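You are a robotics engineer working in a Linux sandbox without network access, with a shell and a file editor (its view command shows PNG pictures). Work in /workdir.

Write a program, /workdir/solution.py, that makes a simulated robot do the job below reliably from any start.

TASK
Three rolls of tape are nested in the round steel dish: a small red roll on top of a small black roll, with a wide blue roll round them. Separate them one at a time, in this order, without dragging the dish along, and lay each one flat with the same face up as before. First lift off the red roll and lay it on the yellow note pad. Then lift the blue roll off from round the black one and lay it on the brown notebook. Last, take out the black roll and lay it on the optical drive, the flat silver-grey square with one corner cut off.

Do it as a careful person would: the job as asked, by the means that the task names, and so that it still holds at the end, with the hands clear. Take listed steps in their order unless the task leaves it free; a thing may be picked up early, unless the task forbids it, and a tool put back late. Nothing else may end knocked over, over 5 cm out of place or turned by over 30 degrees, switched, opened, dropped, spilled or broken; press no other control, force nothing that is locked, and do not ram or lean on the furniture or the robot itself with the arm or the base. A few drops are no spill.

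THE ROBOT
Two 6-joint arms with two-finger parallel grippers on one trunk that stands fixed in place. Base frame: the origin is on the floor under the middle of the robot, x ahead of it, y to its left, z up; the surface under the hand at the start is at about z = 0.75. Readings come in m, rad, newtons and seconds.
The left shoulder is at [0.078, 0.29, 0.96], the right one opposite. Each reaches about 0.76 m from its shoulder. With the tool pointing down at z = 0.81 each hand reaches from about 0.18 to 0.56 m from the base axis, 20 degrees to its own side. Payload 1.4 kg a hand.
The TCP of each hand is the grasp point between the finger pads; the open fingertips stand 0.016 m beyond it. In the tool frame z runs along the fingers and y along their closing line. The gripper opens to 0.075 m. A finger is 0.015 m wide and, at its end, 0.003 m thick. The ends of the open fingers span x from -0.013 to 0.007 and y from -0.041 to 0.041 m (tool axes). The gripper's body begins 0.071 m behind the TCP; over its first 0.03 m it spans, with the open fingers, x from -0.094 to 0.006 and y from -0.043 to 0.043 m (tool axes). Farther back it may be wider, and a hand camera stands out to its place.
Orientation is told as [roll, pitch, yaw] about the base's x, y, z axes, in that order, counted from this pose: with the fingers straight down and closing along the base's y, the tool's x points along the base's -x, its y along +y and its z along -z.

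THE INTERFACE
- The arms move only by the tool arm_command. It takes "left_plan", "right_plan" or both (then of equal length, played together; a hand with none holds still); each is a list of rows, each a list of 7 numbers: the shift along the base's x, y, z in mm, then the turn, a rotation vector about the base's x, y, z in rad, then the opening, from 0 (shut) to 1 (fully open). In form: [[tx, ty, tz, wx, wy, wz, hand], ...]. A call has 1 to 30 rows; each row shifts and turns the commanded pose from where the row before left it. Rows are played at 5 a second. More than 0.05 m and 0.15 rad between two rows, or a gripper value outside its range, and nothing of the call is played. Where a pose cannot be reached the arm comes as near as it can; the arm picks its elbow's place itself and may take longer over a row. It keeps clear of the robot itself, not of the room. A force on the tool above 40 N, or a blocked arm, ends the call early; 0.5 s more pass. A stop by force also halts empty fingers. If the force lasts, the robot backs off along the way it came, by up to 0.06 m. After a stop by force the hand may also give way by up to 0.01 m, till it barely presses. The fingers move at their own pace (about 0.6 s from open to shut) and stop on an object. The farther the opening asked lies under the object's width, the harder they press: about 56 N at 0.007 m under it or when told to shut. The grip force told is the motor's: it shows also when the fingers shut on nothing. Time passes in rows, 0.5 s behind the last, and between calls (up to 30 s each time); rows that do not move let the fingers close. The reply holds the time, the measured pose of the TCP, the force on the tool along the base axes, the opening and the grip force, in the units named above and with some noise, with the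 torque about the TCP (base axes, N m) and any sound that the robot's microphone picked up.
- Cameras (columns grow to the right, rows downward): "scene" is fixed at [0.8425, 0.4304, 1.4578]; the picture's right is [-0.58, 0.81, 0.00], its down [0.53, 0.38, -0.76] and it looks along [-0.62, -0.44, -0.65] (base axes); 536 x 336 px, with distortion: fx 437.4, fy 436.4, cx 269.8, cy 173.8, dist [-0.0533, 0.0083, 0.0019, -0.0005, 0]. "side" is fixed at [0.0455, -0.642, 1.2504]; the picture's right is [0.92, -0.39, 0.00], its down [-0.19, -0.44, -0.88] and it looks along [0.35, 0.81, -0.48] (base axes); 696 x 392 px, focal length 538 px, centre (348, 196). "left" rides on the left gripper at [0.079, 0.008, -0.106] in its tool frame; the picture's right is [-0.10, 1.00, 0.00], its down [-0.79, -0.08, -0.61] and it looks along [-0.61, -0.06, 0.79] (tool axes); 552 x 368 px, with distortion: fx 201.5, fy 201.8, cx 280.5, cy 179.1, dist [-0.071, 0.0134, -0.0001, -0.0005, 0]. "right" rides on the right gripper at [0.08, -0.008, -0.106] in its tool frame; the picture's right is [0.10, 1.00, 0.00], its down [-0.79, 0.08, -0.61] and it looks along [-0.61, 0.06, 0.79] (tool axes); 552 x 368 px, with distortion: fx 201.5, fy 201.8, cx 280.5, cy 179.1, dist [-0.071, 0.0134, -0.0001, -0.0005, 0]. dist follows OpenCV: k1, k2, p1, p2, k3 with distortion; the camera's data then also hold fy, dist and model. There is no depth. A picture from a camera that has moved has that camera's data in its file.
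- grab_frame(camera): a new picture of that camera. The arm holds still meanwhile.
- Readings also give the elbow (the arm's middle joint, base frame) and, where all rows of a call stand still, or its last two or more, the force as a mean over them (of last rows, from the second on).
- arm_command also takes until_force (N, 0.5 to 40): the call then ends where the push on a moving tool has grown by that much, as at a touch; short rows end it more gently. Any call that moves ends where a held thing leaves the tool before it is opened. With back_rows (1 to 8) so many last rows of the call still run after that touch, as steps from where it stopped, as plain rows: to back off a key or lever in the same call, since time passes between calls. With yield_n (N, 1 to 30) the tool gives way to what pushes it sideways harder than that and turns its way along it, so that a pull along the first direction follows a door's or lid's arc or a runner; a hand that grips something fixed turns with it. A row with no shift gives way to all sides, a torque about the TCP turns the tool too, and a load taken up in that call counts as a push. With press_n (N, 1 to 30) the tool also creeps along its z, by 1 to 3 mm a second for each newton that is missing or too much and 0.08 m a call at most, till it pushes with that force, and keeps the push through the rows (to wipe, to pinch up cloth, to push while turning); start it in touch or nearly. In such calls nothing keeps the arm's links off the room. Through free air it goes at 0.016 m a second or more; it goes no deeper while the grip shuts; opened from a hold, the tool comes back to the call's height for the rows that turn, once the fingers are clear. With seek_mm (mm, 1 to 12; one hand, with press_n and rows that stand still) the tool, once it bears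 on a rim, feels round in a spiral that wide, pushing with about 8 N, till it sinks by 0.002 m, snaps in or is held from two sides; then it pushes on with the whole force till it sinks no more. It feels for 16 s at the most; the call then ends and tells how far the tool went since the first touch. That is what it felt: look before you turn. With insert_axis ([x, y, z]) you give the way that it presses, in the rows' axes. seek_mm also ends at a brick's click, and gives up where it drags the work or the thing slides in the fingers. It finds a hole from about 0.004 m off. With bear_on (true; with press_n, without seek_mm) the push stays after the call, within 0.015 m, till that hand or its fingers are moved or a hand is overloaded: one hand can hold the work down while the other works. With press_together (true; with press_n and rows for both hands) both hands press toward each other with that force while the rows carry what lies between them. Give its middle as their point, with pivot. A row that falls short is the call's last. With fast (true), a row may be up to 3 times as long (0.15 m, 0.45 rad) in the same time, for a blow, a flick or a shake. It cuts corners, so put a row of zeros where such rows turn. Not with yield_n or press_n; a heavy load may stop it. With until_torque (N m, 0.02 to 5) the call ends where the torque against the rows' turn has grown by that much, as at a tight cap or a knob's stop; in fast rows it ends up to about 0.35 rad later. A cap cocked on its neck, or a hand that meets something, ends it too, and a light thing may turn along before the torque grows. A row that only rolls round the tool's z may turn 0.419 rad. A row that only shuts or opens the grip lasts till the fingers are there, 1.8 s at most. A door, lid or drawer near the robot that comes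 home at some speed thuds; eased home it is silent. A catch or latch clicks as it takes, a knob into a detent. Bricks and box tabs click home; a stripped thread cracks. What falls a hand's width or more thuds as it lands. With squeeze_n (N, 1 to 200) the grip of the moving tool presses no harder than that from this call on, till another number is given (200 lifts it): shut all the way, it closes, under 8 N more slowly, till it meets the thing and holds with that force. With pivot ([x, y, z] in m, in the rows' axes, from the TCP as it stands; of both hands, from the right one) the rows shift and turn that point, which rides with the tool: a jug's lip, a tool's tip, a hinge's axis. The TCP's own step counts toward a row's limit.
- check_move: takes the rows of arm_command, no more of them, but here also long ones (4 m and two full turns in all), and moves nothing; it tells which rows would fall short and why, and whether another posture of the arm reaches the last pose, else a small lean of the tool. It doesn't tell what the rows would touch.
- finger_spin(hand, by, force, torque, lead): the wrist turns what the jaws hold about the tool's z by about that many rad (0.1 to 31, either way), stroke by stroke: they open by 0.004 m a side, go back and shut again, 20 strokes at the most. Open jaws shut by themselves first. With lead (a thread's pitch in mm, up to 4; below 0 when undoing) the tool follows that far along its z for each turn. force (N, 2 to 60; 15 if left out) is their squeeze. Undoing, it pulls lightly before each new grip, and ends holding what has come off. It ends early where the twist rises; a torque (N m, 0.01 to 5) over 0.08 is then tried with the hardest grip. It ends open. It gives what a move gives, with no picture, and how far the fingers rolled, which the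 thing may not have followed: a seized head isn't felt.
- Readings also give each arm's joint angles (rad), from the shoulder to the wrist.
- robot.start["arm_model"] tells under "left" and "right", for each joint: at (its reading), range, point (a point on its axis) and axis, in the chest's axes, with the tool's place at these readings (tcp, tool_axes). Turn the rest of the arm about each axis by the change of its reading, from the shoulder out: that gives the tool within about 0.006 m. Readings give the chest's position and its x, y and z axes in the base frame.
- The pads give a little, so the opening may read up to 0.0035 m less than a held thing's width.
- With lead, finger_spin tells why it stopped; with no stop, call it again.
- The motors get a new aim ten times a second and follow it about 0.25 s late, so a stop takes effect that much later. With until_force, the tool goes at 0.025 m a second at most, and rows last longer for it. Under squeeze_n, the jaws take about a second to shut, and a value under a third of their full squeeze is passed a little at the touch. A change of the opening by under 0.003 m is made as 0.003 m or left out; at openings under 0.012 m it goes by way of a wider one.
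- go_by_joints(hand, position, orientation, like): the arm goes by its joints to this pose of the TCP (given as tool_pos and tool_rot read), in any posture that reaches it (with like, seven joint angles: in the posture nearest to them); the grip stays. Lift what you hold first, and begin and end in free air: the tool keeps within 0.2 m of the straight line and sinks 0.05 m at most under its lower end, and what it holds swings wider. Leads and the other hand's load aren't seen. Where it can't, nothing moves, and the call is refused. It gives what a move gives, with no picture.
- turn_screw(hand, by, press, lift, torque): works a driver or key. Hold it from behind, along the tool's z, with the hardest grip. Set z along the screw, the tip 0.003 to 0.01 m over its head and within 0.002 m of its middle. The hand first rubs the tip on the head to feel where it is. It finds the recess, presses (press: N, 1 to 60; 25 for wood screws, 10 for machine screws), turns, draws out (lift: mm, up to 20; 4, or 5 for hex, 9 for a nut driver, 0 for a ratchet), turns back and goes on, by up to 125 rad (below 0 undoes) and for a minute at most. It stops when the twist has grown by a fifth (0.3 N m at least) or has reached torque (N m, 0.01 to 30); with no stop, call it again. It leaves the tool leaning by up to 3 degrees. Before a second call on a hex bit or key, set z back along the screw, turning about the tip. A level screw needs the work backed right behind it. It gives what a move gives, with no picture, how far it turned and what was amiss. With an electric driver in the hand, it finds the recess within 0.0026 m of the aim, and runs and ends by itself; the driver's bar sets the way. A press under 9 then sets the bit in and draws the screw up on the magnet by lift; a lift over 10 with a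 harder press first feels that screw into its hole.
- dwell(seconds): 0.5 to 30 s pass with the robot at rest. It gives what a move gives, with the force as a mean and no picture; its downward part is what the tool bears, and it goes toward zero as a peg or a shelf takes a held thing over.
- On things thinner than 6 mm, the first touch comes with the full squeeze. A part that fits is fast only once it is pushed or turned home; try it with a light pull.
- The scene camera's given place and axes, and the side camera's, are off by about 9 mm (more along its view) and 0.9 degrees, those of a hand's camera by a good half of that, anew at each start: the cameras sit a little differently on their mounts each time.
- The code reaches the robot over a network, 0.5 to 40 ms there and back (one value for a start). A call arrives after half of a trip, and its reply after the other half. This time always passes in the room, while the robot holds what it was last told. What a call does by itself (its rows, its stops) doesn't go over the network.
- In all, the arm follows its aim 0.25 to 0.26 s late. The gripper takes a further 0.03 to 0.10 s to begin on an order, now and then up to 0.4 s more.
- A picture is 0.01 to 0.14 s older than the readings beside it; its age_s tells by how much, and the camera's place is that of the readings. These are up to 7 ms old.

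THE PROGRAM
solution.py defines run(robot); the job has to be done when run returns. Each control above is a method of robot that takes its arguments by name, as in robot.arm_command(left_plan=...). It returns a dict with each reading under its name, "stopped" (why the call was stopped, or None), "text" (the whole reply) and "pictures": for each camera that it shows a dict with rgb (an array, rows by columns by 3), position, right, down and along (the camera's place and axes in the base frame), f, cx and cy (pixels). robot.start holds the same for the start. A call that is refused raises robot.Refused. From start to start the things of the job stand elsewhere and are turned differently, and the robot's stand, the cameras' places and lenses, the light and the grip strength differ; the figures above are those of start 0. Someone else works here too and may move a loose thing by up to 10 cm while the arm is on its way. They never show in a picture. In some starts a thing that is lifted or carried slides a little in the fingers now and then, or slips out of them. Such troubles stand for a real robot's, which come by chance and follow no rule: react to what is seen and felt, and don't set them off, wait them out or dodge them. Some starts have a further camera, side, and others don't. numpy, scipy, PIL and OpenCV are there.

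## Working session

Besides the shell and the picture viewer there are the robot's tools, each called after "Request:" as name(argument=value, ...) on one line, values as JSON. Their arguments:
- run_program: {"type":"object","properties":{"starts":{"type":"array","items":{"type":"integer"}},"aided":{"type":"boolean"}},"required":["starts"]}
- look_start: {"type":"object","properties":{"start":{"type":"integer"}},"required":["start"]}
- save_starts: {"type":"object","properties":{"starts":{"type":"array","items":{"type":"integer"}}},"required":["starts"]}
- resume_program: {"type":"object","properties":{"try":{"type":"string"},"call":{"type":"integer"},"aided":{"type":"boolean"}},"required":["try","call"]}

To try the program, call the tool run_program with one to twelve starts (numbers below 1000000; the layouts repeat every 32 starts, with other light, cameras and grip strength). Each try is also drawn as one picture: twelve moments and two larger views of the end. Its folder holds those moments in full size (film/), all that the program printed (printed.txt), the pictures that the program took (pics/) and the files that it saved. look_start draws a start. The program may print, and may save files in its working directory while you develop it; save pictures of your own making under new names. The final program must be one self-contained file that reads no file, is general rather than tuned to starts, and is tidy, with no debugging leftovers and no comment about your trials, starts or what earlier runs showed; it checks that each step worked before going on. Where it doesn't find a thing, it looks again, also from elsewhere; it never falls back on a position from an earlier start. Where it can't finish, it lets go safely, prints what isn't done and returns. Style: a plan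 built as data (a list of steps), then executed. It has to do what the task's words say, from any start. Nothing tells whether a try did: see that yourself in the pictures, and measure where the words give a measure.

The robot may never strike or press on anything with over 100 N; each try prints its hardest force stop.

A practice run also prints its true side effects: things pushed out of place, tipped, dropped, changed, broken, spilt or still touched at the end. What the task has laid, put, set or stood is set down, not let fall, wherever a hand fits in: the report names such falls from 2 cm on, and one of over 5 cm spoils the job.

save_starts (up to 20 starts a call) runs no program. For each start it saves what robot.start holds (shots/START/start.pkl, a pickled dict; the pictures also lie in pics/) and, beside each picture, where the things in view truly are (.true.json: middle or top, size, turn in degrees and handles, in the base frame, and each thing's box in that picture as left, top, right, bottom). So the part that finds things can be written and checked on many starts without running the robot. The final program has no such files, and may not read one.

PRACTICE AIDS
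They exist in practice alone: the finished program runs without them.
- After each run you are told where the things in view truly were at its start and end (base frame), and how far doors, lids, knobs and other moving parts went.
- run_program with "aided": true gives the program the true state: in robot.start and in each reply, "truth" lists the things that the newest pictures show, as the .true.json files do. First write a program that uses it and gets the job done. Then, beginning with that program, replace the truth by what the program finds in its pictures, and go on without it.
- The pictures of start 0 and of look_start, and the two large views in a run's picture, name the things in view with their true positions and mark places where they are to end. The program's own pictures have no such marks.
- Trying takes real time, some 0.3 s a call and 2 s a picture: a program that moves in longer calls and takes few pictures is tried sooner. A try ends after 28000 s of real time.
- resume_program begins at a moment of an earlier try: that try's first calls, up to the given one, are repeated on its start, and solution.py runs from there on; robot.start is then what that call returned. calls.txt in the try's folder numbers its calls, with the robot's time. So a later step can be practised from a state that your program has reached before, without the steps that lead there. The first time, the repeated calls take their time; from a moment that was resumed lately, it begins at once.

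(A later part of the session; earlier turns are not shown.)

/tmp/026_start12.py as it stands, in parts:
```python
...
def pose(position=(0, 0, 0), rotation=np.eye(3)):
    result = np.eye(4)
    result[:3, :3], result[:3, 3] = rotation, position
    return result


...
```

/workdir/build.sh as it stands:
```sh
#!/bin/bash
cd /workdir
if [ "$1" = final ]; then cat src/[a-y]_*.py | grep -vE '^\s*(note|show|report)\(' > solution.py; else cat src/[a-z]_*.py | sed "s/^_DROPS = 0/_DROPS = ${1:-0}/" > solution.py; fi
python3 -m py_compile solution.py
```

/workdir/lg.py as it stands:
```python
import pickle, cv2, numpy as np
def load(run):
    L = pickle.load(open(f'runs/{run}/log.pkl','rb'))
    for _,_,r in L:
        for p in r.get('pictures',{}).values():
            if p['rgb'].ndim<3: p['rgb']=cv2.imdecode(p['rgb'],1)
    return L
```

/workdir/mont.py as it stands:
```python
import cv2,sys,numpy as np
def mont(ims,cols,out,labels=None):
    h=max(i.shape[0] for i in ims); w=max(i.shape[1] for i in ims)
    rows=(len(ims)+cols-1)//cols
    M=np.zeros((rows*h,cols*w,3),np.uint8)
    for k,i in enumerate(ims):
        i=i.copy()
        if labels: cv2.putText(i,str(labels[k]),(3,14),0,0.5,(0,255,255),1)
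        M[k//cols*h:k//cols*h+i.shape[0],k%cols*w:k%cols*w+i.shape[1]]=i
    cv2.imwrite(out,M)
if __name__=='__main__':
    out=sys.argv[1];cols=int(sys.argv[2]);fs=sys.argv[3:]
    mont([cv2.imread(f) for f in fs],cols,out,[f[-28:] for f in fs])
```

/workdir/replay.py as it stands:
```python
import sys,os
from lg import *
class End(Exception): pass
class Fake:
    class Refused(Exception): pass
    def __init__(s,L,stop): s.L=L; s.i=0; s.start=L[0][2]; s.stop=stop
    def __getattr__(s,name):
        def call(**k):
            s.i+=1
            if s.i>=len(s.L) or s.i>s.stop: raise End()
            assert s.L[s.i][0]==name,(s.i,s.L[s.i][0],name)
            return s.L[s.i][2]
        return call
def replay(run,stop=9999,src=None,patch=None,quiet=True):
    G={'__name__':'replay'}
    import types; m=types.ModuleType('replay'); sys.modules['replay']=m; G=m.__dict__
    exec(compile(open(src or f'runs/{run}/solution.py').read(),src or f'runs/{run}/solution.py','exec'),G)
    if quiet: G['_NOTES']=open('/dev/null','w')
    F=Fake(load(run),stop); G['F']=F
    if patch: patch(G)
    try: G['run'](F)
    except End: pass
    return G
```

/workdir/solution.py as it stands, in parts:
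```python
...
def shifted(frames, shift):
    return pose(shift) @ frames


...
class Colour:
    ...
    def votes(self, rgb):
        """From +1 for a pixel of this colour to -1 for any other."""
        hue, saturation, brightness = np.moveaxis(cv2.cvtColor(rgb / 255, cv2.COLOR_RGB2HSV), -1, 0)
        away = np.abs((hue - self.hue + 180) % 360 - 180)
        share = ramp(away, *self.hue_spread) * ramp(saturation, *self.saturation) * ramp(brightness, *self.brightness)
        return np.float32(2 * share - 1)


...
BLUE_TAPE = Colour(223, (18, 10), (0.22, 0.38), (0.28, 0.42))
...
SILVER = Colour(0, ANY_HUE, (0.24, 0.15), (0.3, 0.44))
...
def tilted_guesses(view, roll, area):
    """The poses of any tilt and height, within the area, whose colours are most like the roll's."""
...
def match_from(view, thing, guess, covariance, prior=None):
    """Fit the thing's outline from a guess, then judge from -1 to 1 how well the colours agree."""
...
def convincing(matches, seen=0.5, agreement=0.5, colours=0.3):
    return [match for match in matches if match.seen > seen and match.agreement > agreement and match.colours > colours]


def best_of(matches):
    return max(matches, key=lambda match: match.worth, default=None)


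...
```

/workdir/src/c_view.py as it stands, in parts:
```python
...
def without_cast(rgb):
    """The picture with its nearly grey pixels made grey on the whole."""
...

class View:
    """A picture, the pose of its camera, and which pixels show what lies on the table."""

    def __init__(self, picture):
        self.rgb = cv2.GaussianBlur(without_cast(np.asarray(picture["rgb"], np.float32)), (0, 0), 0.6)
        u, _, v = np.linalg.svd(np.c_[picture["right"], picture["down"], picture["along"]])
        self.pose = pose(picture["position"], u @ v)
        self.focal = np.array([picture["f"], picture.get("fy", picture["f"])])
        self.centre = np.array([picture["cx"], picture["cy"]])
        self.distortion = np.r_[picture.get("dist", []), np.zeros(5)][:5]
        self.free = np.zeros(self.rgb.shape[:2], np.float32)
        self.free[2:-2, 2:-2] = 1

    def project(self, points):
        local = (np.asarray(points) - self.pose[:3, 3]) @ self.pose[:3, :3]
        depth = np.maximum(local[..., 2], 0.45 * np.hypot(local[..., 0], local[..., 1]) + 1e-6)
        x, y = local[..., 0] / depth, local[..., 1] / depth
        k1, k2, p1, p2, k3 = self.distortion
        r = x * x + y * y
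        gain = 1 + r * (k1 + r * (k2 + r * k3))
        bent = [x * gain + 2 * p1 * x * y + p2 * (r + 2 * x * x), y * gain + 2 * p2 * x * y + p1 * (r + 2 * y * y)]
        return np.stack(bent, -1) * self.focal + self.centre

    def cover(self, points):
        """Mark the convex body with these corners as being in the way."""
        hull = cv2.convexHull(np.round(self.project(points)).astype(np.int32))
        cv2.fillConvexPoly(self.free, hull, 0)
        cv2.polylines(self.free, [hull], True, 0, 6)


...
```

```bash
cd /workdir && cat t_wb.py; cat t_scene.py; cat t_cmp.py; ls -d runs/*/log.pkl | sed 's/runs.//;s/.log.pkl//' | tr '\n' ' '; nproc; cat runs/032_start144007/pics/158_left.json | head -50
```

```text
# gather colours of the things and of the fingers in the hand cameras, per start and hand
from replay import *
import glob,io,contextlib,pickle
from multiprocessing import Pool
def one(r):
    out=[]
    def patch(G):
        sf=G['World'].sight_flat
        def m(self,hand,view,thing,match,*a):
            if match is not None and match.seen>0.5:
                pts,(w,*_)=G['stencils'](thing); px=view.project(G['carry'](match.pose,pts)); rgb=G['sample'](view.rgb,px); fr=G['sample'](view.free,px)>.99
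                st=next(iter(w.values())); sel=(st>0)&fr
                fp=np.array([G['finger_edges'](hand.width,s,np.linspace(0,-45,12)).mean(0) for s in(-1,1)]).reshape(-1,3)
                f=G['sample'](view.rgb,view.project(G['carry'](hand.tool,fp)))
                if sel.sum()>30: out.append((hand.name,thing.name,G['F'].i,np.median(rgb[sel],0),np.median(f,0),match.colours,np.uint8(view.rgb[::4,::4])))
            return sf(self,hand,view,thing,match,*a)
        G['World'].sight_flat=m
    try:
        with contextlib.redirect_stdout(io.StringIO()): replay(r,150,patch=patch)
    except Exception as e: print(r,repr(e)[:80])
    return r,out
if __name__=='__main__':
    cv2.setNumThreads(1)
    runs={int(r.split('start')[1]):r[5:] for r in sorted(glob.glob('runs/01[6-9]*')+glob.glob('runs/02[0-2]*'))}
    runs.update({int(r.split('start')[1]):r[5:] for r in sorted(glob.glob('runs/023*'))})
    pickle.dump(dict(Pool(os.cpu_count()).map(one,list(runs.values()))),open('wb.pkl','wb'))
import pickle,glob,sys,time,json
exec(''.join(open(f).read() for f in ['src/a_base.py','src/c_view.py','src/d_things.py']))
from ortho import truth
from lg import load
np.set_printoptions(precision=1,suppress=True,linewidth=170)
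names={RED:'masking tape',BLUE:'masking tape',DISH:'masking tape',PAD:'sticky notes',NOTEBOOK:'brown notebook',DRIVE:'optical drive'}
def pics(cam):
    for s in sorted(int(x[6:]) for x in glob.glob('shots/*')):
        d=pickle.load(open(f'shots/{s}/start.pkl','rb'))
        if cam in d['pictures']: yield s,d['pictures'][cam]
    if cam=='scene':
      for r in sorted(glob.glob('runs/00[79]_*')):
        L=load(r[5:]); yield int(r.split('start')[1]),[x[2]['pictures']['scene'] for x in L[1:] if x[1].get('camera')=='scene'][0]
for cam in sys.argv[1:]:
  S={t:[] for t in names};F={t:[0] for t in names};t0=time.time()
  for s,p in pics(cam):
    T=truth(s);V=View(p);E={}
    for th,n in names.items():
        Ms=[match_from(V,th,g,spread_of(.02,.001,.1,15)) for g in flat_guesses(V,th,FIRST_LEVELS[th],WORK_AREA)]
        F[th]+=[m.worth for m in convincing(Ms) if np.linalg.norm(m.pose[:2,3]-T[n]['centre'][:2])>.06]
        M=best_of(convincing(Ms))
        if M is None: print(cam,s,th.name,'missing',[np.round([m.seen,m.agreement,m.colours],2).tolist() for m in Ms[:2]]) if th is not DISH else 0;continue
        E[th]=e=(M.pose[:2,3]-T[n]['centre'][:2])*1000
        rel=e-E.get(RED,e);S[th].append([M.seen,M.agreement,M.colours,np.hypot(*e)/100,np.hypot(*rel)/100])
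        if np.hypot(*rel)>20 or np.hypot(*e)>50: print(cam,s,th.name,e,np.round(S[th][-1],2).tolist())
  for th in [t for t in S if S[t]]: print(th.name,len(S[th]),'min',np.min(S[th],0).round(2).tolist(),'med',np.median(S[th],0).round(2).tolist(),'max',np.max(S[th],0).round(2).tolist()[3:],'false %.2f'%max(F[th]))
  print(time.time()-t0)
from replay import *
import sys,glob,io,re,numpy as np,contextlib
from multiprocessing import Pool
def one(run):
    out=io.StringIO()
    src=re.sub(r'\n_DROPS = -?\d+', re.search(r'\n_DROPS = -?\d+',open(f'runs/{run}/solution.py').read()).group(0), open('solution.py').read())
    open(f'/tmp/{run}.py','w').write(src)
    def patch(G): G['_NOTES']=out
    try:
        with contextlib.redirect_stdout(io.StringIO()): replay(run,src=f'/tmp/{run}.py',patch=patch,quiet=False)
    except AssertionError: pass
    def parse(t):
        d={}
        for l in t.split('\n'):
            m=re.match(r'(\d+)   see (\w+) \S+(?: pad)? (None|\[.*\])',l)
            if m: d[int(m[1]),m[2]]=None if m[3]=='None' else np.array(m[3][1:-1].split(),float)
        return d
    a,b=parse(open(f'runs/{run}/notes.txt').read()),parse(out.getvalue())
    ks=[k for k in a if k in b]
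    lost=[(k,a[k]) for k in ks if a[k] is not None and b[k] is None]; won=[(k,b[k]) for k in ks if a[k] is None and b[k] is not None]
    d=[b[k][1]-a[k][1] for k in ks if a[k] is not None and b[k] is not None]
    return f'{run} upto {max(k[0] for k in b)}/{max(k[0] for k in a)} n {len(ks)} dagree {np.mean(d):.3f} min {np.min(d):.2f} lost {lost} won {[k for k,_ in won]}'
if __name__=='__main__':
    runs=[r[5:] for d in sys.argv[1:] for r in sorted(glob.glob(f'runs/{d}_start*'))]
    with Pool(4) as p:
        for l in p.imap(one,runs): print(l)
004_start0 005_start1 005_start10 005_start15 005_start16 005_start3 005_start8 006_start0 007_start0 007_start1 007_start2 007_start3 007_start4 007_start5 007_start6 007_start7 008_start0 008_start1 008_start3 008_start4 008_start5 008_start6 009_start10 009_start11 009_start12 009_start13 009_start14 009_start15 009_start16 009_start17 009_start3 009_start5 009_start8 009_start9 013_start11 014_start11 015_start0 015_start12 015_start2 015_start8 016_start1 016_start13 016_start18 016_start2 016_start3 016_start8 017_start4 017_start5 017_start6 017_start7 018_start4 018_start5 018_start6 018_start7 019_start4 020_start10 020_start14 020_start15 020_start16 020_start17 020_start9 021_start11 021_start12 021_start19 021_start20 021_start21 021_start22 021_start23 021_start24 022_start104 022_start140 022_start205 022_start25 022_start26 022_start27 022_start28 022_start29 022_start30 022_start31 022_start333 022_start456 023_start32 023_start33 023_start34 023_start35 023_start36 023_start37 024_start32 024_start34 024_start35 024_start36 024_start38 024_start39 026_start12 026_start19 026_start2 026_start23 026_start28 026_start9 027_start14 027_start19 027_start21 027_start27 027_start30 027_start5 028_start40 028_start43 028_start47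 028_start50 028_start54 028_start57 028_start61 028_start63 029_start50 030_start50 2
{"position": [0.4582, 0.2342, 0.8743], "right": [0.5291, 0.8466, 0.0579], "down": [0.2824, -0.24, 0.9288], "along": [0.8001, -0.4751, -0.3661], "f": 201.5, "cx": 280.5, "cy": 179.1, "fy": 201.8, "dist": [-0.071, 0.0134, -0.0001, -0.0005, 0], "model": "radial", "age_s": 0.021}
```

```bash
cd /workdir && cat > t_exp.py <<'E'
import pickle,numpy as np,cv2,glob
np.set_printoptions(precision=2,suppress=True,linewidth=170)
D=pickle.load(open('wb.pkl','rb'))
rows=[]
for r,o in D.items():
    for x in o:
        v=x[6].max(2)/255
        rows.append((r,x[0],x[1],x[3].max()/255,[v.mean(),*np.percentile(v,[50,75,90,97]),x[4].mean()/255],x[5]))
names=['mean','p50','p75','p90','p97','finger']
N=np.array([x[4] for x in rows]); print('normalisers',len(rows)); 
for i,n in enumerate(names): print('  ',n,np.percentile(N[:,i],[0,1,10,50,90,99,100]))
for th in sorted({x[2] for x in rows}):
    R=[x for x in rows if x[2]==th]; b=np.array([x[3] for x in R]); n=np.array([x[4] for x in R])
    print(th,len(R),'raw',np.percentile(b,[0,1,10,50,90,100]),'sd log %.3f'%np.log(b).std())
    for i,nm in enumerate(names):
        g=np.median(N[:,i])/n[:,i]; print('    %-7s'%nm,np.percentile(b*g,[0,1,10,50,90,100]),'sd log %.3f'%np.log(b*g).std())
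print('per camera of final runs: median p90')
out=[]
for d in sorted(glob.glob('runs/03[123]_*')):
    for h in('left','right','scene'):
        fs=sorted(glob.glob(f'{d}/pics/*_{h}.png'))[::3]
        p=[np.percentile(cv2.imread(f)[::4,::4].max(2)/255,90) for f in fs]
        out.append((np.median(p),np.min(p),d[5:],h))
for o in sorted(out)[:12]+sorted(out)[-5:]: print('%.2f %.2f'%o[:2],o[2:])
E
python3 t_exp.py
```

```text
normalisers 2680
   mean [0.19 0.24 0.28 0.35 0.44 0.51 0.55]
   p50 [0.13 0.16 0.2  0.25 0.35 0.45 0.54]
   p75 [0.2  0.3  0.38 0.52 0.7  0.84 0.93]
   p90 [0.4  0.47 0.55 0.71 0.9  1.   1.  ]
   p97 [0.46 0.55 0.67 0.86 1.   1.   1.  ]
   finger [0.06 0.08 0.1  0.13 0.16 0.19 0.21]
black roll 381 raw [0.19 0.23 0.33 0.51 0.65 0.92] sd log 0.274
    mean    [0.24 0.26 0.36 0.49 0.68 0.81] sd log 0.249
    p50     [0.21 0.26 0.33 0.49 0.68 0.92] sd log 0.267
    p75     [0.21 0.23 0.33 0.48 0.73 1.01] sd log 0.318
    p90     [0.26 0.27 0.35 0.51 0.69 0.84] sd log 0.256
    p97     [0.29 0.31 0.39 0.53 0.69 0.81] sd log 0.218
    finger  [0.29 0.31 0.4  0.52 0.62 0.76] sd log 0.171
blue roll 551 raw [0.34 0.37 0.43 0.55 0.7  0.88] sd log 0.184
    mean    [0.35 0.37 0.41 0.52 0.71 0.91] sd log 0.200
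    p50     [0.28 0.3  0.38 0.53 0.74 0.87] sd log 0.237
    p75     [0.3  0.32 0.38 0.5  0.76 1.18] sd log 0.264
    p90     [0.31 0.33 0.41 0.53 0.7  0.95] sd log 0.206
    p97     [0.35 0.37 0.45 0.56 0.69 0.84] sd log 0.167
    finger  [0.33 0.39 0.46 0.54 0.67 0.77] sd log 0.146
brown notebook 353 raw [0.33 0.4  0.55 0.76 0.88 1.  ] sd log 0.187
    mean    [0.32 0.38 0.53 0.69 0.92 1.09] sd log 0.222
    p50     [0.24 0.3  0.42 0.69 0.94 1.18] sd log 0.298
    p75     [0.29 0.36 0.52 0.68 0.97 1.24] sd log 0.254
    p90     [0.29 0.37 0.55 0.71 0.93 1.08] sd log 0.222
    p97     [0.3  0.39 0.54 0.75 0.88 1.01] sd log 0.191
    finger  [0.38 0.45 0.61 0.73 0.88 1.25] sd log 0.164
optical drive 297 raw [0.37 0.41 0.48 0.86 1.   1.  ] sd log 0.288
    mean    [0.47 0.48 0.58 0.76 1.   1.25] sd log 0.208
    p50     [0.32 0.4  0.54 0.72 1.02 1.23] sd log 0.253
    p75     [0.42 0.45 0.55 0.8  1.06 1.68] sd log 0.261
    p90     [0.49 0.5  0.6  0.76 1.04 1.3 ] sd log 0.199
    p97     [0.52 0.54 0.64 0.83 0.95 1.12] sd log 0.155
    finger  [0.44 0.46 0.54 0.83 1.05 1.31] sd log 0.251
red roll 365 raw [0.34 0.39 0.46 0.55 0.69 0.94] sd log 0.163
    mean    [0.36 0.39 0.43 0.54 0.68 0.92] sd log 0.183
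    p50     [0.3  0.32 0.4  0.53 0.7  0.94] sd log 0.213
    p75     [0.33 0.35 0.4  0.53 0.73 1.2 ] sd log 0.240
    p90     [0.33 0.36 0.41 0.55 0.71 0.91] sd log 0.211
    p97     [0.37 0.38 0.44 0.57 0.71 0.84] sd log 0.175
    finger  [0.37 0.4  0.47 0.54 0.66 0.77] sd log 0.131
steel dish 330 raw [0.19 0.22 0.27 0.36 0.46 0.56] sd log 0.197
    mean    [0.18 0.24 0.27 0.34 0.46 0.64] sd log 0.203
    p50     [0.12 0.19 0.24 0.34 0.46 0.66] sd log 0.257
    p75     [0.18 0.23 0.26 0.34 0.51 0.73] sd log 0.261
    p90     [0.22 0.25 0.28 0.34 0.46 0.6 ] sd log 0.190
    p97     [0.22 0.23 0.3  0.36 0.45 0.58] sd log 0.163
    finger  [0.22 0.25 0.29 0.34 0.42 0.52] sd log 0.149
yellow note pad 403 raw [0.32 0.5  0.61 0.74 0.9  1.  ] sd log 0.159
    mean    [0.42 0.56 0.69 0.83 0.94 1.06] sd log 0.136
    p50     [0.43 0.49 0.65 0.81 0.97 1.12] sd log 0.165
    p75     [0.47 0.53 0.66 0.9  1.16 1.37] sd log 0.210
    p90     [0.37 0.54 0.68 0.83 0.95 1.11] sd log 0.144
    p97     [0.32 0.54 0.65 0.79 0.87 1.04] sd log 0.132
    finger  [0.42 0.5  0.62 0.73 0.86 1.01] sd log 0.135
per camera of final runs: median p90
0.41 0.37 ('032_start144007', 'left')
0.51 0.47 ('031_start2037', 'left')
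0.52 0.46 ('031_start2136', 'right')
0.53 0.47 ('031_start2301', 'left')
0.53 0.47 ('033_start208011', 'left')
0.54 0.48 ('033_start256014', 'left')
0.54 0.51 ('033_start224012', 'left')
0.55 0.52 ('033_start272015', 'left')
0.57 0.50 ('032_start176009', 'left')
0.59 0.50 ('032_start48001', 'left')
0.60 0.53 ('033_start304017', 'right')
0.62 0.53 ('031_start2103', 'right')
0.98 0.98 ('033_start240013', 'scene')
0.99 0.56 ('032_start96004', 'right')
1.00 1.00 ('032_start48001', 'scene')
1.00 1.00 ('031_start2268', 'scene')
1.00 1.00 ('032_start176009', 'scene')
```

```bash
cd /workdir && cp solution.py solution_031.py && python3 - <<'E'
p='src/c_view.py'; s=open(p).read()
s=s.replace('''class View:
''','''def brightened(rgb):
    """A dim picture with its light parts brought up to those of a well-lit one."""
    return rgb * float(np.clip(200 / (np.percentile(rgb[::4, ::4].max(-1), 97) + 1), 1, 2))


class View:
''',1)
s=s.replace('cv2.GaussianBlur(without_cast(np.asarray(picture["rgb"], np.float32)), (0, 0), 0.6)','cv2.GaussianBlur(brightened(without_cast(np.asarray(picture["rgb"], np.float32))), (0, 0), 0.6)')
open(p,'w').write(s)
E
./build.sh && diff solution_031.py solution.py | head -30
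python3 - <<'E'
import cv2,numpy as np,types,sys
m=types.ModuleType('replay'); sys.modules['replay']=m; exec(open('/workdir/solution.py').read(),m.__dict__); S=m
spots={'124':(480,70),'155':(460,110),'158':(195,135),'160':(60,115),'162':(270,80),'164':(290,60),'168':(140,100),'170':(200,130),'172':(60,115),'175':(265,90),'177':(380,50)}
for n,(x,y) in spots.items():
    rgb=cv2.imread(f'/workdir/runs/032_start144007/pics/{n}_left.png')[...,::-1].astype(np.float32)
    w=cv2.GaussianBlur(S.brightened(S.without_cast(rgb)),(0,0),.6)
    p=w[y-10:y+10,x-15:x+15]
    print(n,w.dtype,'v %.2f'%(np.median(p.max(2))/255),'vote %.2f'%S.SILVER.votes(p).mean())
E
```

```text
105a106,110
> def brightened(rgb):
>     """A dim picture with its light parts brought up to those of a well-lit one."""
>     return rgb * float(np.clip(200 / (np.percentile(rgb[::4, ::4].max(-1), 97) + 1), 1, 2))
> 
> 
110c115
<         self.rgb = cv2.GaussianBlur(without_cast(np.asarray(picture["rgb"], np.float32)), (0, 0), 0.6)
---
>         self.rgb = cv2.GaussianBlur(brightened(without_cast(np.asarray(picture["rgb"], np.float32))), (0, 0), 0.6)
769a775
>         note("calib", self.name, best.agreement, difference(self.mount, self.given_mount) * 1000)
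813a820
>         show(view, thing, match)
867a875
>         report(hand, thing, frame)
884a893,895
>         show(view, roll, best_of(self.loose[roll]))
>         note("    loose", len(earlier), len(confirmed), [(np.round(m.worth, 2).item(), np.round(m.pose[:3, 2], 2).tolist()) for m in self.loose[roll]])
>         note("    at", self.poses.get(roll, np.eye(4))[:3, 3].round(3).tolist())
892a904
>         show(view, thing, match)
911a924
>                 show(clear, thing, far if moved else near)
1038a1052
>     note("grip", roll.name, best.hand.name, "side", best.side, "lean", np.degrees(best.lean), "swing", np.degrees(best.heading - best.hand.linkage.bearing(frame[:3, 3])), "depth", best.depth, "cost", least)
1126a1141
>         show(view, roll, match)
1134a1150
>         note("held", inverse(self.held)[:3, 3] * 1000, np.degrees(np.arcsin(inverse(self.held)[[0, 2], [2, 1]])), self.hand.width)
124 float32 v 0.58 vote 1.00
155 float32 v 0.55 vote 1.00
158 float32 v 0.55 vote 1.00
160 float32 v 0.56 vote 1.00
162 float32 v 0.50 vote 1.00
164 float32 v 0.50 vote 1.00
168 float32 v 0.53 vote 1.00
170 float32 v 0.56 vote 1.00
172 float32 v 0.56 vote 1.00
175 float32 v 0.50 vote 1.00
177 float32 v 0.63 vote 1.00
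```

```bash
cd /workdir && timeout 560 python3 t_scene.py scene side 2>&1 | tail -30
```

```text
scene 16 yellow note pad missing [[1.0, 0.5, 1.0], [1.0, 0.27, 0.88]]
scene 15 yellow note pad missing [[1.0, 0.49, 0.94], [1.0, 0.49, 0.94]]
scene 16 yellow note pad missing [[1.0, 0.49, 1.0], [1.0, 0.26, 0.89]]
scene 8 yellow note pad missing [[1.0, 0.5, 0.54], [1.0, 0.49, 0.57]]
scene 8 brown notebook missing [[1.0, 0.49, 0.35], [0.63, 0.48, 0.38]]
red roll 60 min [1.0, 0.59, 0.66, 0.03, 0.0] med [1.0, 0.8, 0.83, 0.17, 0.0] max [0.39, 0.0] false 0.00
blue roll 60 min [1.0, 0.55, 0.58, 0.03, 0.0] med [1.0, 0.72, 0.82, 0.17, 0.01] max [0.41, 0.04] false 0.00
steel dish 42 min [1.0, 0.5, 0.33, 0.04, 0.0] med [1.0, 0.65, 0.52, 0.16, 0.02] max [0.44, 0.06] false 0.00
yellow note pad 56 min [1.0, 0.5, 0.71, 0.06, 0.0] med [1.0, 0.75, 0.9, 0.19, 0.04] max [0.41, 0.17] false 0.00
brown notebook 59 min [0.98, 0.65, 0.74, 0.04, 0.01] med [1.0, 0.87, 0.88, 0.16, 0.03] max [0.41, 0.1] false 0.43
optical drive 60 min [0.77, 0.54, 0.72, 0.04, 0.01] med [1.0, 0.79, 0.96, 0.16, 0.04] max [0.42, 0.14] false 0.37
63.37660241127014
side 13 yellow note pad [ 12.4 -62.9] [1.0, 0.69, 0.67, 0.64, 0.2]
side 13 optical drive [ 11.  -19.4] [1.0, 0.65, 0.92, 0.22, 0.24]
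side 17 blue roll missing [[1.0, 0.43, 0.6], [1.0, 0.43, 0.6]]
side 17 optical drive missing [[1.0, 0.5, 0.91], [1.0, 0.47, 0.84]]
side 18 blue roll missing [[1.0, 0.48, 0.6], [1.0, 0.48, 0.6]]
side 18 yellow note pad missing [[1.0, 0.46, 0.95], [1.0, 0.12, 0.7]]
red roll 40 min [1.0, 0.57, 0.58, 0.04, 0.0] med [1.0, 0.8, 0.83, 0.13, 0.0] max [0.44, 0.0] false 0.00
blue roll 38 min [1.0, 0.51, 0.47, 0.03, 0.0] med [1.0, 0.65, 0.69, 0.12, 0.01] max [0.41, 0.05] false 0.00
steel dish 29 min [1.0, 0.5, 0.32, 0.04, 0.01] med [1.0, 0.6, 0.55, 0.13, 0.03] max [0.43, 0.05] false 0.22
yellow note pad 39 min [1.0, 0.54, 0.53, 0.03, 0.01] med [1.0, 0.87, 0.8, 0.14, 0.05] max [0.64, 0.2] false 0.46
brown notebook 40 min [1.0, 0.61, 0.55, 0.02, 0.0] med [1.0, 0.88, 0.79, 0.12, 0.04] max [0.39, 0.12] false 0.38
optical drive 39 min [0.79, 0.53, 0.68, 0.02, 0.01] med [1.0, 0.79, 0.97, 0.1, 0.05] max [0.37, 0.24] false 0.00
42.61533284187317
```

```bash
cd /workdir && sed -i 's/Pool(4)/Pool(2)/' t_cmp.py && timeout 570 python3 t_cmp.py 028 027 026 2>&1 | cut -c1-260
```

```text
028_start40 upto 47/242 n 27 dagree -0.002 min -0.05 lost [] won []
028_start43 upto 179/179 n 111 dagree 0.000 min -0.03 lost [] won []
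028_start47 upto 218/218 n 158 dagree -0.000 min -0.11 lost [] won []
028_start50 upto 220/580 n 231 dagree -0.001 min -0.04 lost [] won [(220, 'black')]
028_start54 upto 225/225 n 149 dagree 0.000 min -0.01 lost [] won []
028_start57 upto 241/241 n 172 dagree 0.000 min -0.01 lost [] won []
028_start61 upto 116/270 n 90 dagree -0.001 min -0.06 lost [((114, 'blue'), array([0.91, 0.59, 0.33])), ((116, 'blue'), array([1.  , 0.61, 0.44]))] won []
028_start63 upto 87/200 n 65 dagree -0.000 min -0.01 lost [] won []
027_start14 upto 250/250 n 171 dagree 0.001 min -0.01 lost [] won []
027_start19 upto 261/261 n 143 dagree -0.000 min -0.02 lost [] won []
027_start21 upto 144/258 n 93 dagree 0.007 min -0.01 lost [] won []
027_start27 upto 254/254 n 157 dagree 0.000 min -0.01 lost [] won []
027_start30 upto 129/268 n 92 dagree 0.003 min -0.01 lost [] won []
027_start5 upto 253/253 n 166 dagree 0.001 min -0.02 lost [] won []
026_start12 upto 272/272 n 167 dagree 0.000 min -0.04 lost [] won []
026_start19 upto 94/343 n 54 dagree 0.002 min -0.01 lost [] won []
026_start2 upto 263/263 n 181 dagree 0.003 min -0.05 lost [] won [(179, 'steel')]
026_start23 upto 130/263 n 91 dagree 0.001 min -0.12 lost [] won []
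026_start28 upto 244/244 n 159 dagree 0.005 min -0.05 lost [] won []
026_start9 upto 151/303 n 108 dagree 0.001 min -0.03 lost [] won []
```

```bash
cd /workdir && grep -nE '^(10[0-9]|11[0-9]|12[0-2]) ' runs/028_start61/notes.txt | cut -c1-200; python3 - <<'E'
from lg import *
from mont import mont
import types,sys
m=types.ModuleType('replay'); sys.modules['replay']=m; exec(open('/workdir/solution.py').read(),m.__dict__); S=m
L=load('028_start61'); ims=[]
for n in (114,116):
    rgb=np.float32(list(L[n][2]['pictures'].values())[0]['rgb'])
    a=S.without_cast(rgb).astype(np.float32); b=S.brightened(a); print(n,b.mean()/a.mean())
    for w in (a,b):
        w=cv2.GaussianBlur(w,(0,0),.6)
        if w is not a and len(ims)%3==0: ims.append(np.uint8(np.clip(w[...,::-1],0,255)))
        ims.append(cv2.cvtColor(np.uint8(127*(S.BLUE_TAPE.votes(w)+1)),cv2.COLOR_GRAY2BGR))
mont(ims,3,'v/m.png')
E
```

```text
178:100   see blue roll [0.88 0.83 0.74]
179:100     at [0.451, 0.114, 0.789] tilt 0 err [ 1.1 -4.5  0.5] l lift -4.4 skew [-1.02  2.51] sd [0.3 0.2 0.2] elbow 1.99
180:100 miss [-0.11  0.24 -0.25]
181:101 down [ 2.64 -1.12  1.1 ]
182:103   see blue roll [0.76 0.75 0.57]
183:103     at [0.452, 0.114, 0.789] tilt 0 err [ 1.8 -3.6  0.5] l lift -4.4 skew [-1.    2.54] sd [0.3 0.2 0.2] elbow 2.01
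184:103 down [-0.03  0.55 -0.61]
185:105 shut 0.0177
186:106   see blue roll [0.73 0.77 0.54]
187:106 held [-4.01 46.52  1.98] [30.07  0.08] 0.0177
188:107 DEV DROP blue roll 6
189:108 SETBACK dev drop
190:112   see black roll [1.   0.91 0.98]
191:112     at [0.451, 0.117, 0.783] tilt 0 err [ 2.3 -1.2  0.5] l lift -4.9 skew [-0.89  2.41] sd [1.3 0.7 0.6] elbow 0.93
192:112   see blue roll None
193:112     loose 0 0 []
194:112     at [0.512, 0.026, 0.835]
195:112   see steel dish [0.49 0.87 0.72]
196:112     at [0.451, 0.117, 0.792] tilt 0 err [ 1.1 -1.4  0. ] l lift -5.1 skew [-0.98  2.78] sd [1.8 0.8 0.7] elbow 0.93
197:112   see brown notebook [0.99 0.97 0.87]
198:112     at [0.634, 0.101, 0.758] tilt 0 err [ 0.4 -1.6  1. ] l lift -5.1 skew [-1.18  2.4 ] sd [1.4 0.6 0.3] elbow 0.93
199:114   see red roll [1.   0.72 0.91]
200:114     at [0.594, -0.114, 0.779] tilt 0 err [-2.4 -4.7  0.5] l lift -2.1 skew [0.87 3.94] sd [4.3 0.9 0.9] elbow 1.03
201:114   see black roll [0.82 0.87 0.96]
202:114     at [0.447, 0.11, 0.783] tilt 0 err [-1.6 -7.8  0.5] l lift -6.9 skew [-0.43  3.85] sd [1.5 0.6 0.7] elbow 1.03
203:114   see blue roll [0.91 0.59 0.33]
204:114     loose 0 0 [(0.18, [0.29, -0.38, 0.88])]
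205:114     at [0.515, 0.022, 0.796]
206:114   see steel dish [0.38 0.83 0.8 ]
207:114     at [0.448, 0.11, 0.792] tilt 0 err [-2. -8.  0.] l lift -7.1 skew [-0.46  3.81] sd [2.  0.7 0.9] elbow 1.03
208:114   see yellow note pad [0.62 0.68 0.71]
209:114     at [0.593, -0.114, 0.76] tilt 0 err [-2.2 -5.9  0. ] l lift -7.0 skew [-0.47  3.62] sd [2.  0.5 0.8] elbow 1.03
210:114   see brown notebook [0.66 0.82 0.73]
211:114     at [0.624, 0.094, 0.758] tilt 0 err [-10.3  -8.6   1. ] l lift -7.6 skew [-0.56  3.76] sd [2.4 0.6 0.6] elbow 1.03
212:116   see black roll [0.73 0.94 0.98]
213:116     at [0.448, 0.113, 0.783] tilt 0 err [-0.8 -4.9  0.5] l lift -8.5 skew [-0.58  3.65] sd [1.  0.8 0.7] elbow 1.06
214:116   see blue roll [1.   0.61 0.44]
215:116     loose 1 1 [(0.27, [0.3, -0.38, 0.88])]
216:116     at [0.515, 0.025, 0.796]
217:116   see steel dish [0.36 0.96 0.88]
218:116     at [0.449, 0.113, 0.792] tilt 0 err [-1.3 -4.9  0. ] l lift -8.1 skew [-0.6   3.64] sd [1.1 0.9 0.8] elbow 1.06
219:116   see yellow note pad [0.51 0.71 0.46]
220:116     at [0.597, -0.109, 0.76] tilt 0 err [ 2.  -1.3  0. ] l lift -8.1 skew [-0.82  3.71] sd [1.6 0.5 0.8] elbow 1.06
221:116   see brown notebook [0.7  0.74 0.8 ]
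222:116     at [0.626, 0.099, 0.758] tilt 0 err [-8.2 -4.5  1. ] l lift -7.4 skew [-0.7   3.72] sd [1.8 0.6 0.5] elbow 1.06
223:116 on blue roll [-98.14  89.79  37.85]
224:116 grip blue roll left side 1 lean 45 swing 0 depth 0.015 cost 17.64
225:119   see blue roll [0.99 0.67 0.38]
226:119     loose 1 1 [(0.26, [0.3, -0.38, 0.88])]
227:119     at [0.515, 0.022, 0.799]
114 1.1835413
116 1.1834016
```

View /workdir/v/m.png

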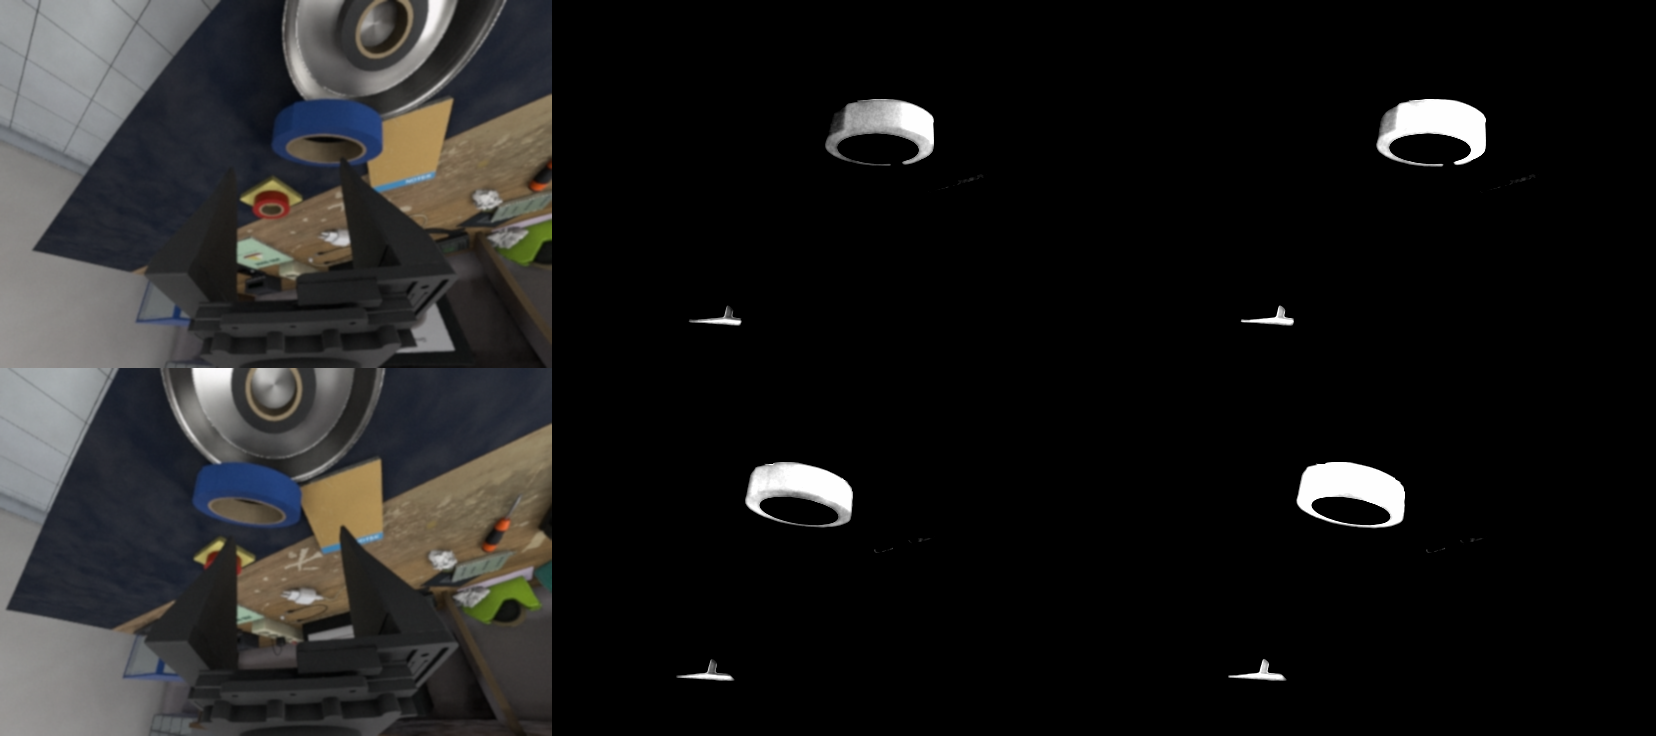

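```bash
cd /workdir && cat > t_61.py <<'E'
from replay import *
import io,contextlib
for tag,src in (('old',None),('new','/tmp/028_start61.py')):
    out=[]
    def patch(G):
        mf=G['match_from']
        def m(view,thing,guess,cov,*pr):
            r=mf(view,thing,guess,cov,*pr)
            if G['F'].i in(114,116) and thing.name=='blue roll': out.append((G['F'].i,guess,r))
            return r
        G['match_from']=m
    try:
        with contextlib.redirect_stdout(io.StringIO()): replay('028_start61',116,src=src,patch=patch)
    except AssertionError: pass
    for n in (114,116):
        o=sorted([x for x in out if x[0]==n],key=lambda x:-x[2].agreement)[:4]
        for _,g,r in o: print(tag,n,np.round([r.seen,r.agreement,r.colours],2).tolist(),r.pose[:3,3].round(3).tolist(),r.pose[:3,2].round(2).tolist(),'guess',g[:3,3].round(3).tolist(),g[:3,2].round(2).tolist())
E
python3 t_61.py
```

```text
old 114 [0.91, 0.59, 0.33] [0.515, 0.022, 0.796] [0.29, -0.38, 0.88] guess [0.521, 0.028, 0.785] [0.17, -0.3, 0.94]
old 114 [0.69, 0.19, 0.1] [0.433, 0.081, 0.806] [-0.41, -0.53, 0.74] guess [0.439, 0.085, 0.8] [-0.42, -0.49, 0.77]
old 114 [0.88, 0.17, 0.07] [0.504, 0.026, 0.818] [-0.85, 0.53, -0.05] guess [0.514, 0.028, 0.815] [-0.84, 0.52, 0.17]
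old 114 [0.92, 0.15, 0.2] [0.528, 0.035, 0.763] [-0.81, 0.52, 0.27] guess [0.524, 0.039, 0.77] [-0.84, 0.52, 0.17]
old 116 [1.0, 0.61, 0.44] [0.515, 0.025, 0.796] [0.3, -0.38, 0.88] guess [0.515, 0.022, 0.796] [0.29, -0.38, 0.88]
new 114 [0.88, 0.27, 0.32] [0.528, 0.01, 0.781] [0.3, -0.46, 0.84] guess [0.531, -0.004, 0.77] [0.27, -0.58, 0.77]
new 114 [0.7, 0.2, 0.12] [0.435, 0.081, 0.805] [-0.38, -0.52, 0.76] guess [0.439, 0.085, 0.8] [-0.42, -0.49, 0.77]
new 114 [0.52, 0.19, 0.07] [0.569, 0.045, 0.805] [0.11, 0.97, 0.2] guess [0.563, 0.049, 0.8] [0.09, 0.98, 0.17]
new 114 [0.87, 0.19, 0.06] [0.513, 0.021, 0.822] [-0.97, 0.19, 0.14] guess [0.51, 0.021, 0.815] [-0.97, 0.18, 0.17]
new 116 [1.0, 0.23, 0.41] [0.5, 0.042, 0.809] [0.2, -0.27, 0.94] guess [0.497, 0.043, 0.8] [0.17, -0.3, 0.94]
new 116 [1.0, 0.16, 0.14] [0.519, -0.014, 0.769] [0.28, -0.56, 0.78] guess [0.526, -0.01, 0.77] [0.27, -0.58, 0.77]
new 116 [0.96, 0.15, 0.1] [0.55, 0.007, 0.766] [-0.6, 0.8, -0.04] guess [0.547, 0.008, 0.77] [-0.59, 0.79, 0.17]
new 116 [0.99, 0.15, 0.34] [0.507, 0.036, 0.788] [-0.6, 0.78, 0.14] guess [0.508, 0.029, 0.785] [-0.59, 0.79, 0.17]
```

```bash
cd /workdir && cat > t_loose.py <<'E'
# collect every picture in which a loose roll was sought widely, then count finds with variants
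from replay import *
import io,contextlib,glob,pickle
from multiprocessing import Pool
def one(run):
    out=[]
    def patch(G):
        V=G['View']; init=V.__init__
        def i2(self,p): init(self,p); self.pic=p
        V.__init__=i2
        sl=G['World'].sight_loose
        def m(self,view,roll,area):
            r=sl(self,view,roll,area)
            if area is not None: out.append((run,G['F'].i,view.pic,view.pose.copy(),view.free.copy(),roll.name,area))
            return r
        G['World'].sight_loose=m
    try:
        with contextlib.redirect_stdout(io.StringIO()): replay(run,patch=patch)
    except Exception as e: print(run,repr(e)[:80])
    return out
if __name__=='__main__':
    cv2.setNumThreads(1)
    runs=[r[5:] for d in ('024','026','027','028') for r in sorted(glob.glob(f'runs/{d}_start*')) if 'loose' in open(r+'/notes.txt').read()]
    print(runs)
    D=[x for o in Pool(2).map(one,runs,1) for x in o]; print(len(D)); pickle.dump(D,open('loose.pkl','wb'))
E
timeout 575 python3 t_loose.py
```

```text
['026_start19', '027_start19', '027_start30', '028_start40', '028_start43', '028_start47', '028_start50', '028_start54', '028_start57', '028_start61', '028_start63']
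223
```

```bash
cd /workdir && cat > t_loose2.py <<'E'
import pickle,types,sys,numpy as np,cv2,time
from multiprocessing import Pool
m=types.ModuleType('replay'); sys.modules['replay']=m; exec(open('/workdir/solution.py').read(),m.__dict__); S=m
D=pickle.load(open('loose.pkl','rb'))
BR=S.brightened
def one(k):
    run,i,pic,pose,free,name,area=D[k]; roll={r.name:r for r in(S.RED,S.BLUE,S.BLACK)}[name]; res=[]
    for b in (lambda x:x,BR):
        S.brightened=b; v=S.View(pic); v.pose=pose; v.free=free
        ms=[S.match_from(v,roll,g,S.ANY_WAY) for g in S.tilted_guesses(v,roll,area)]
        res.append(S.best_of(S.convincing(ms,seen=0.35)))
    # variant: refit the likeliest from nearer and farther along the line of sight
    top=sorted(ms,key=lambda x:-x.worth)[:3]; cam=pose[:3,3]
    more=[S.match_from(v,roll,S.shifted(t.pose,f*(t.pose[:3,3]-cam)),S.ANY_WAY) for t in top for f in(-0.1,0,0.1)]
    res.append(S.best_of(S.convincing(ms+more,seen=0.35)))
    return [(None if r is None else (round(r.agreement,2),round(r.colours,2),r.pose[:3,3].round(3).tolist(),round(float(np.degrees(np.arccos(min(1,r.pose[2,2]))))))) for r in res]
if __name__=='__main__':
    cv2.setNumThreads(1)
    ks=[k for k in range(len(D)) if D[k][0]!='028_start50' or k%4==0]
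    R=Pool(2).map(one,ks,1)
    print(len(ks),[sum(r[j] is not None for r in R) for j in range(3)])
    for k,r in zip(ks,R):
        if len({x is None for x in r})>1: print(D[k][0],D[k][1],D[k][5],r)
E
timeout 575 python3 t_loose2.py | sed 's/np.float..//g'
```

```text
105 [68, 66, 71]
028_start50 327 black roll [None, None, ((0.5), (0.51), [0.55, -0.155, 0.809], 33)]
028_start50 335 black roll [None, ((0.51), (0.83), [0.515, -0.081, 0.78], 72), ((0.51), (0.84), [0.517, -0.081, 0.778], 73)]
028_start50 554 black roll [None, None, ((0.5), (0.5), [0.715, 0.338, 0.801], 64)]
028_start50 566 black roll [None, None, ((0.53), (0.65), [0.53, -0.095, 0.781], 26)]
028_start61 114 blue roll [((0.59), (0.33), [0.515, 0.022, 0.796], 28), None, ((0.59), (0.68), [0.515, 0.022, 0.796], 28)]
028_start61 136 blue roll [((0.59), (0.42), [0.514, 0.022, 0.796], 29), None, None]
028_start61 138 blue roll [None, None, ((0.61), (0.76), [0.515, 0.025, 0.795], 29)]
028_start61 150 blue roll [((0.54), (0.6), [0.516, 0.027, 0.795], 29), None, None]
```

```bash
cd /workdir && ./build.sh final && diff solution_031.py solution.py; md5sum solution.py; awk 'length>120' solution.py | wc -l
```

```text
105a106,110
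> def brightened(rgb):
>     """A dim picture with its light parts brought up to those of a well-lit one."""
>     return rgb * float(np.clip(200 / (np.percentile(rgb[::4, ::4].max(-1), 97) + 1), 1, 2))
> 
> 
110c115
<         self.rgb = cv2.GaussianBlur(without_cast(np.asarray(picture["rgb"], np.float32)), (0, 0), 0.6)
---
>         self.rgb = cv2.GaussianBlur(brightened(without_cast(np.asarray(picture["rgb"], np.float32))), (0, 0), 0.6)
c6a632e27570f96673ef7838b28e960d  solution.py
0
```

Request:
run_program(starts=[144007])

```text
start 144007: the program ran to its end; ended at 204 s after 138 calls; force stops 0; side effects: none; picture: runs/034_start144007/film.png
truly, at the start (base frame, m): insulating tape middle [0.4, -0.146, 0.792], turned -90.0 degrees; sticky notes middle [0.486, -0.329, 0.755], turned 133.0 degrees; masking tape middle [0.4, -0.146, 0.776], turned -90.0 degrees; brown notebook middle [0.544, -0.151, 0.753], turned -4.0 degrees; insulating tape middle [0.4, -0.146, 0.773], turned -90.0 degrees; optical drive middle [0.589, 0.062, 0.756], turned 100.0 degrees; steel parts dish middle [0.4, -0.146, 0.771], turned -90.0 degrees; brown notebook cover middle [0.544, -0.151, 0.758], turned to -0.0 degrees (shut 0.0, open 180.0)
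truly, at the end (base frame, m): insulating tape middle [0.487, -0.329, 0.769], turned -112.0 degrees; sticky notes middle [0.486, -0.329, 0.755], turned 133.0 degrees; masking tape middle [0.543, -0.153, 0.771], turned -96.0 degrees; brown notebook middle [0.544, -0.151, 0.753], turned -4.0 degrees; insulating tape middle [0.582, 0.065, 0.772], turned -66.0 degrees; optical drive middle [0.589, 0.062, 0.756], turned 100.0 degrees
truly, parts that move: brown notebook cover turns from 0 (shut) to 180 (open) degrees: -0 at the start, -0 to -0 on the way, -0 at the end; green notebook cover turns from 0 (shut) to 180 (open) degrees: -0 at the start, -0 to -0 on the way, -0 at the end
```

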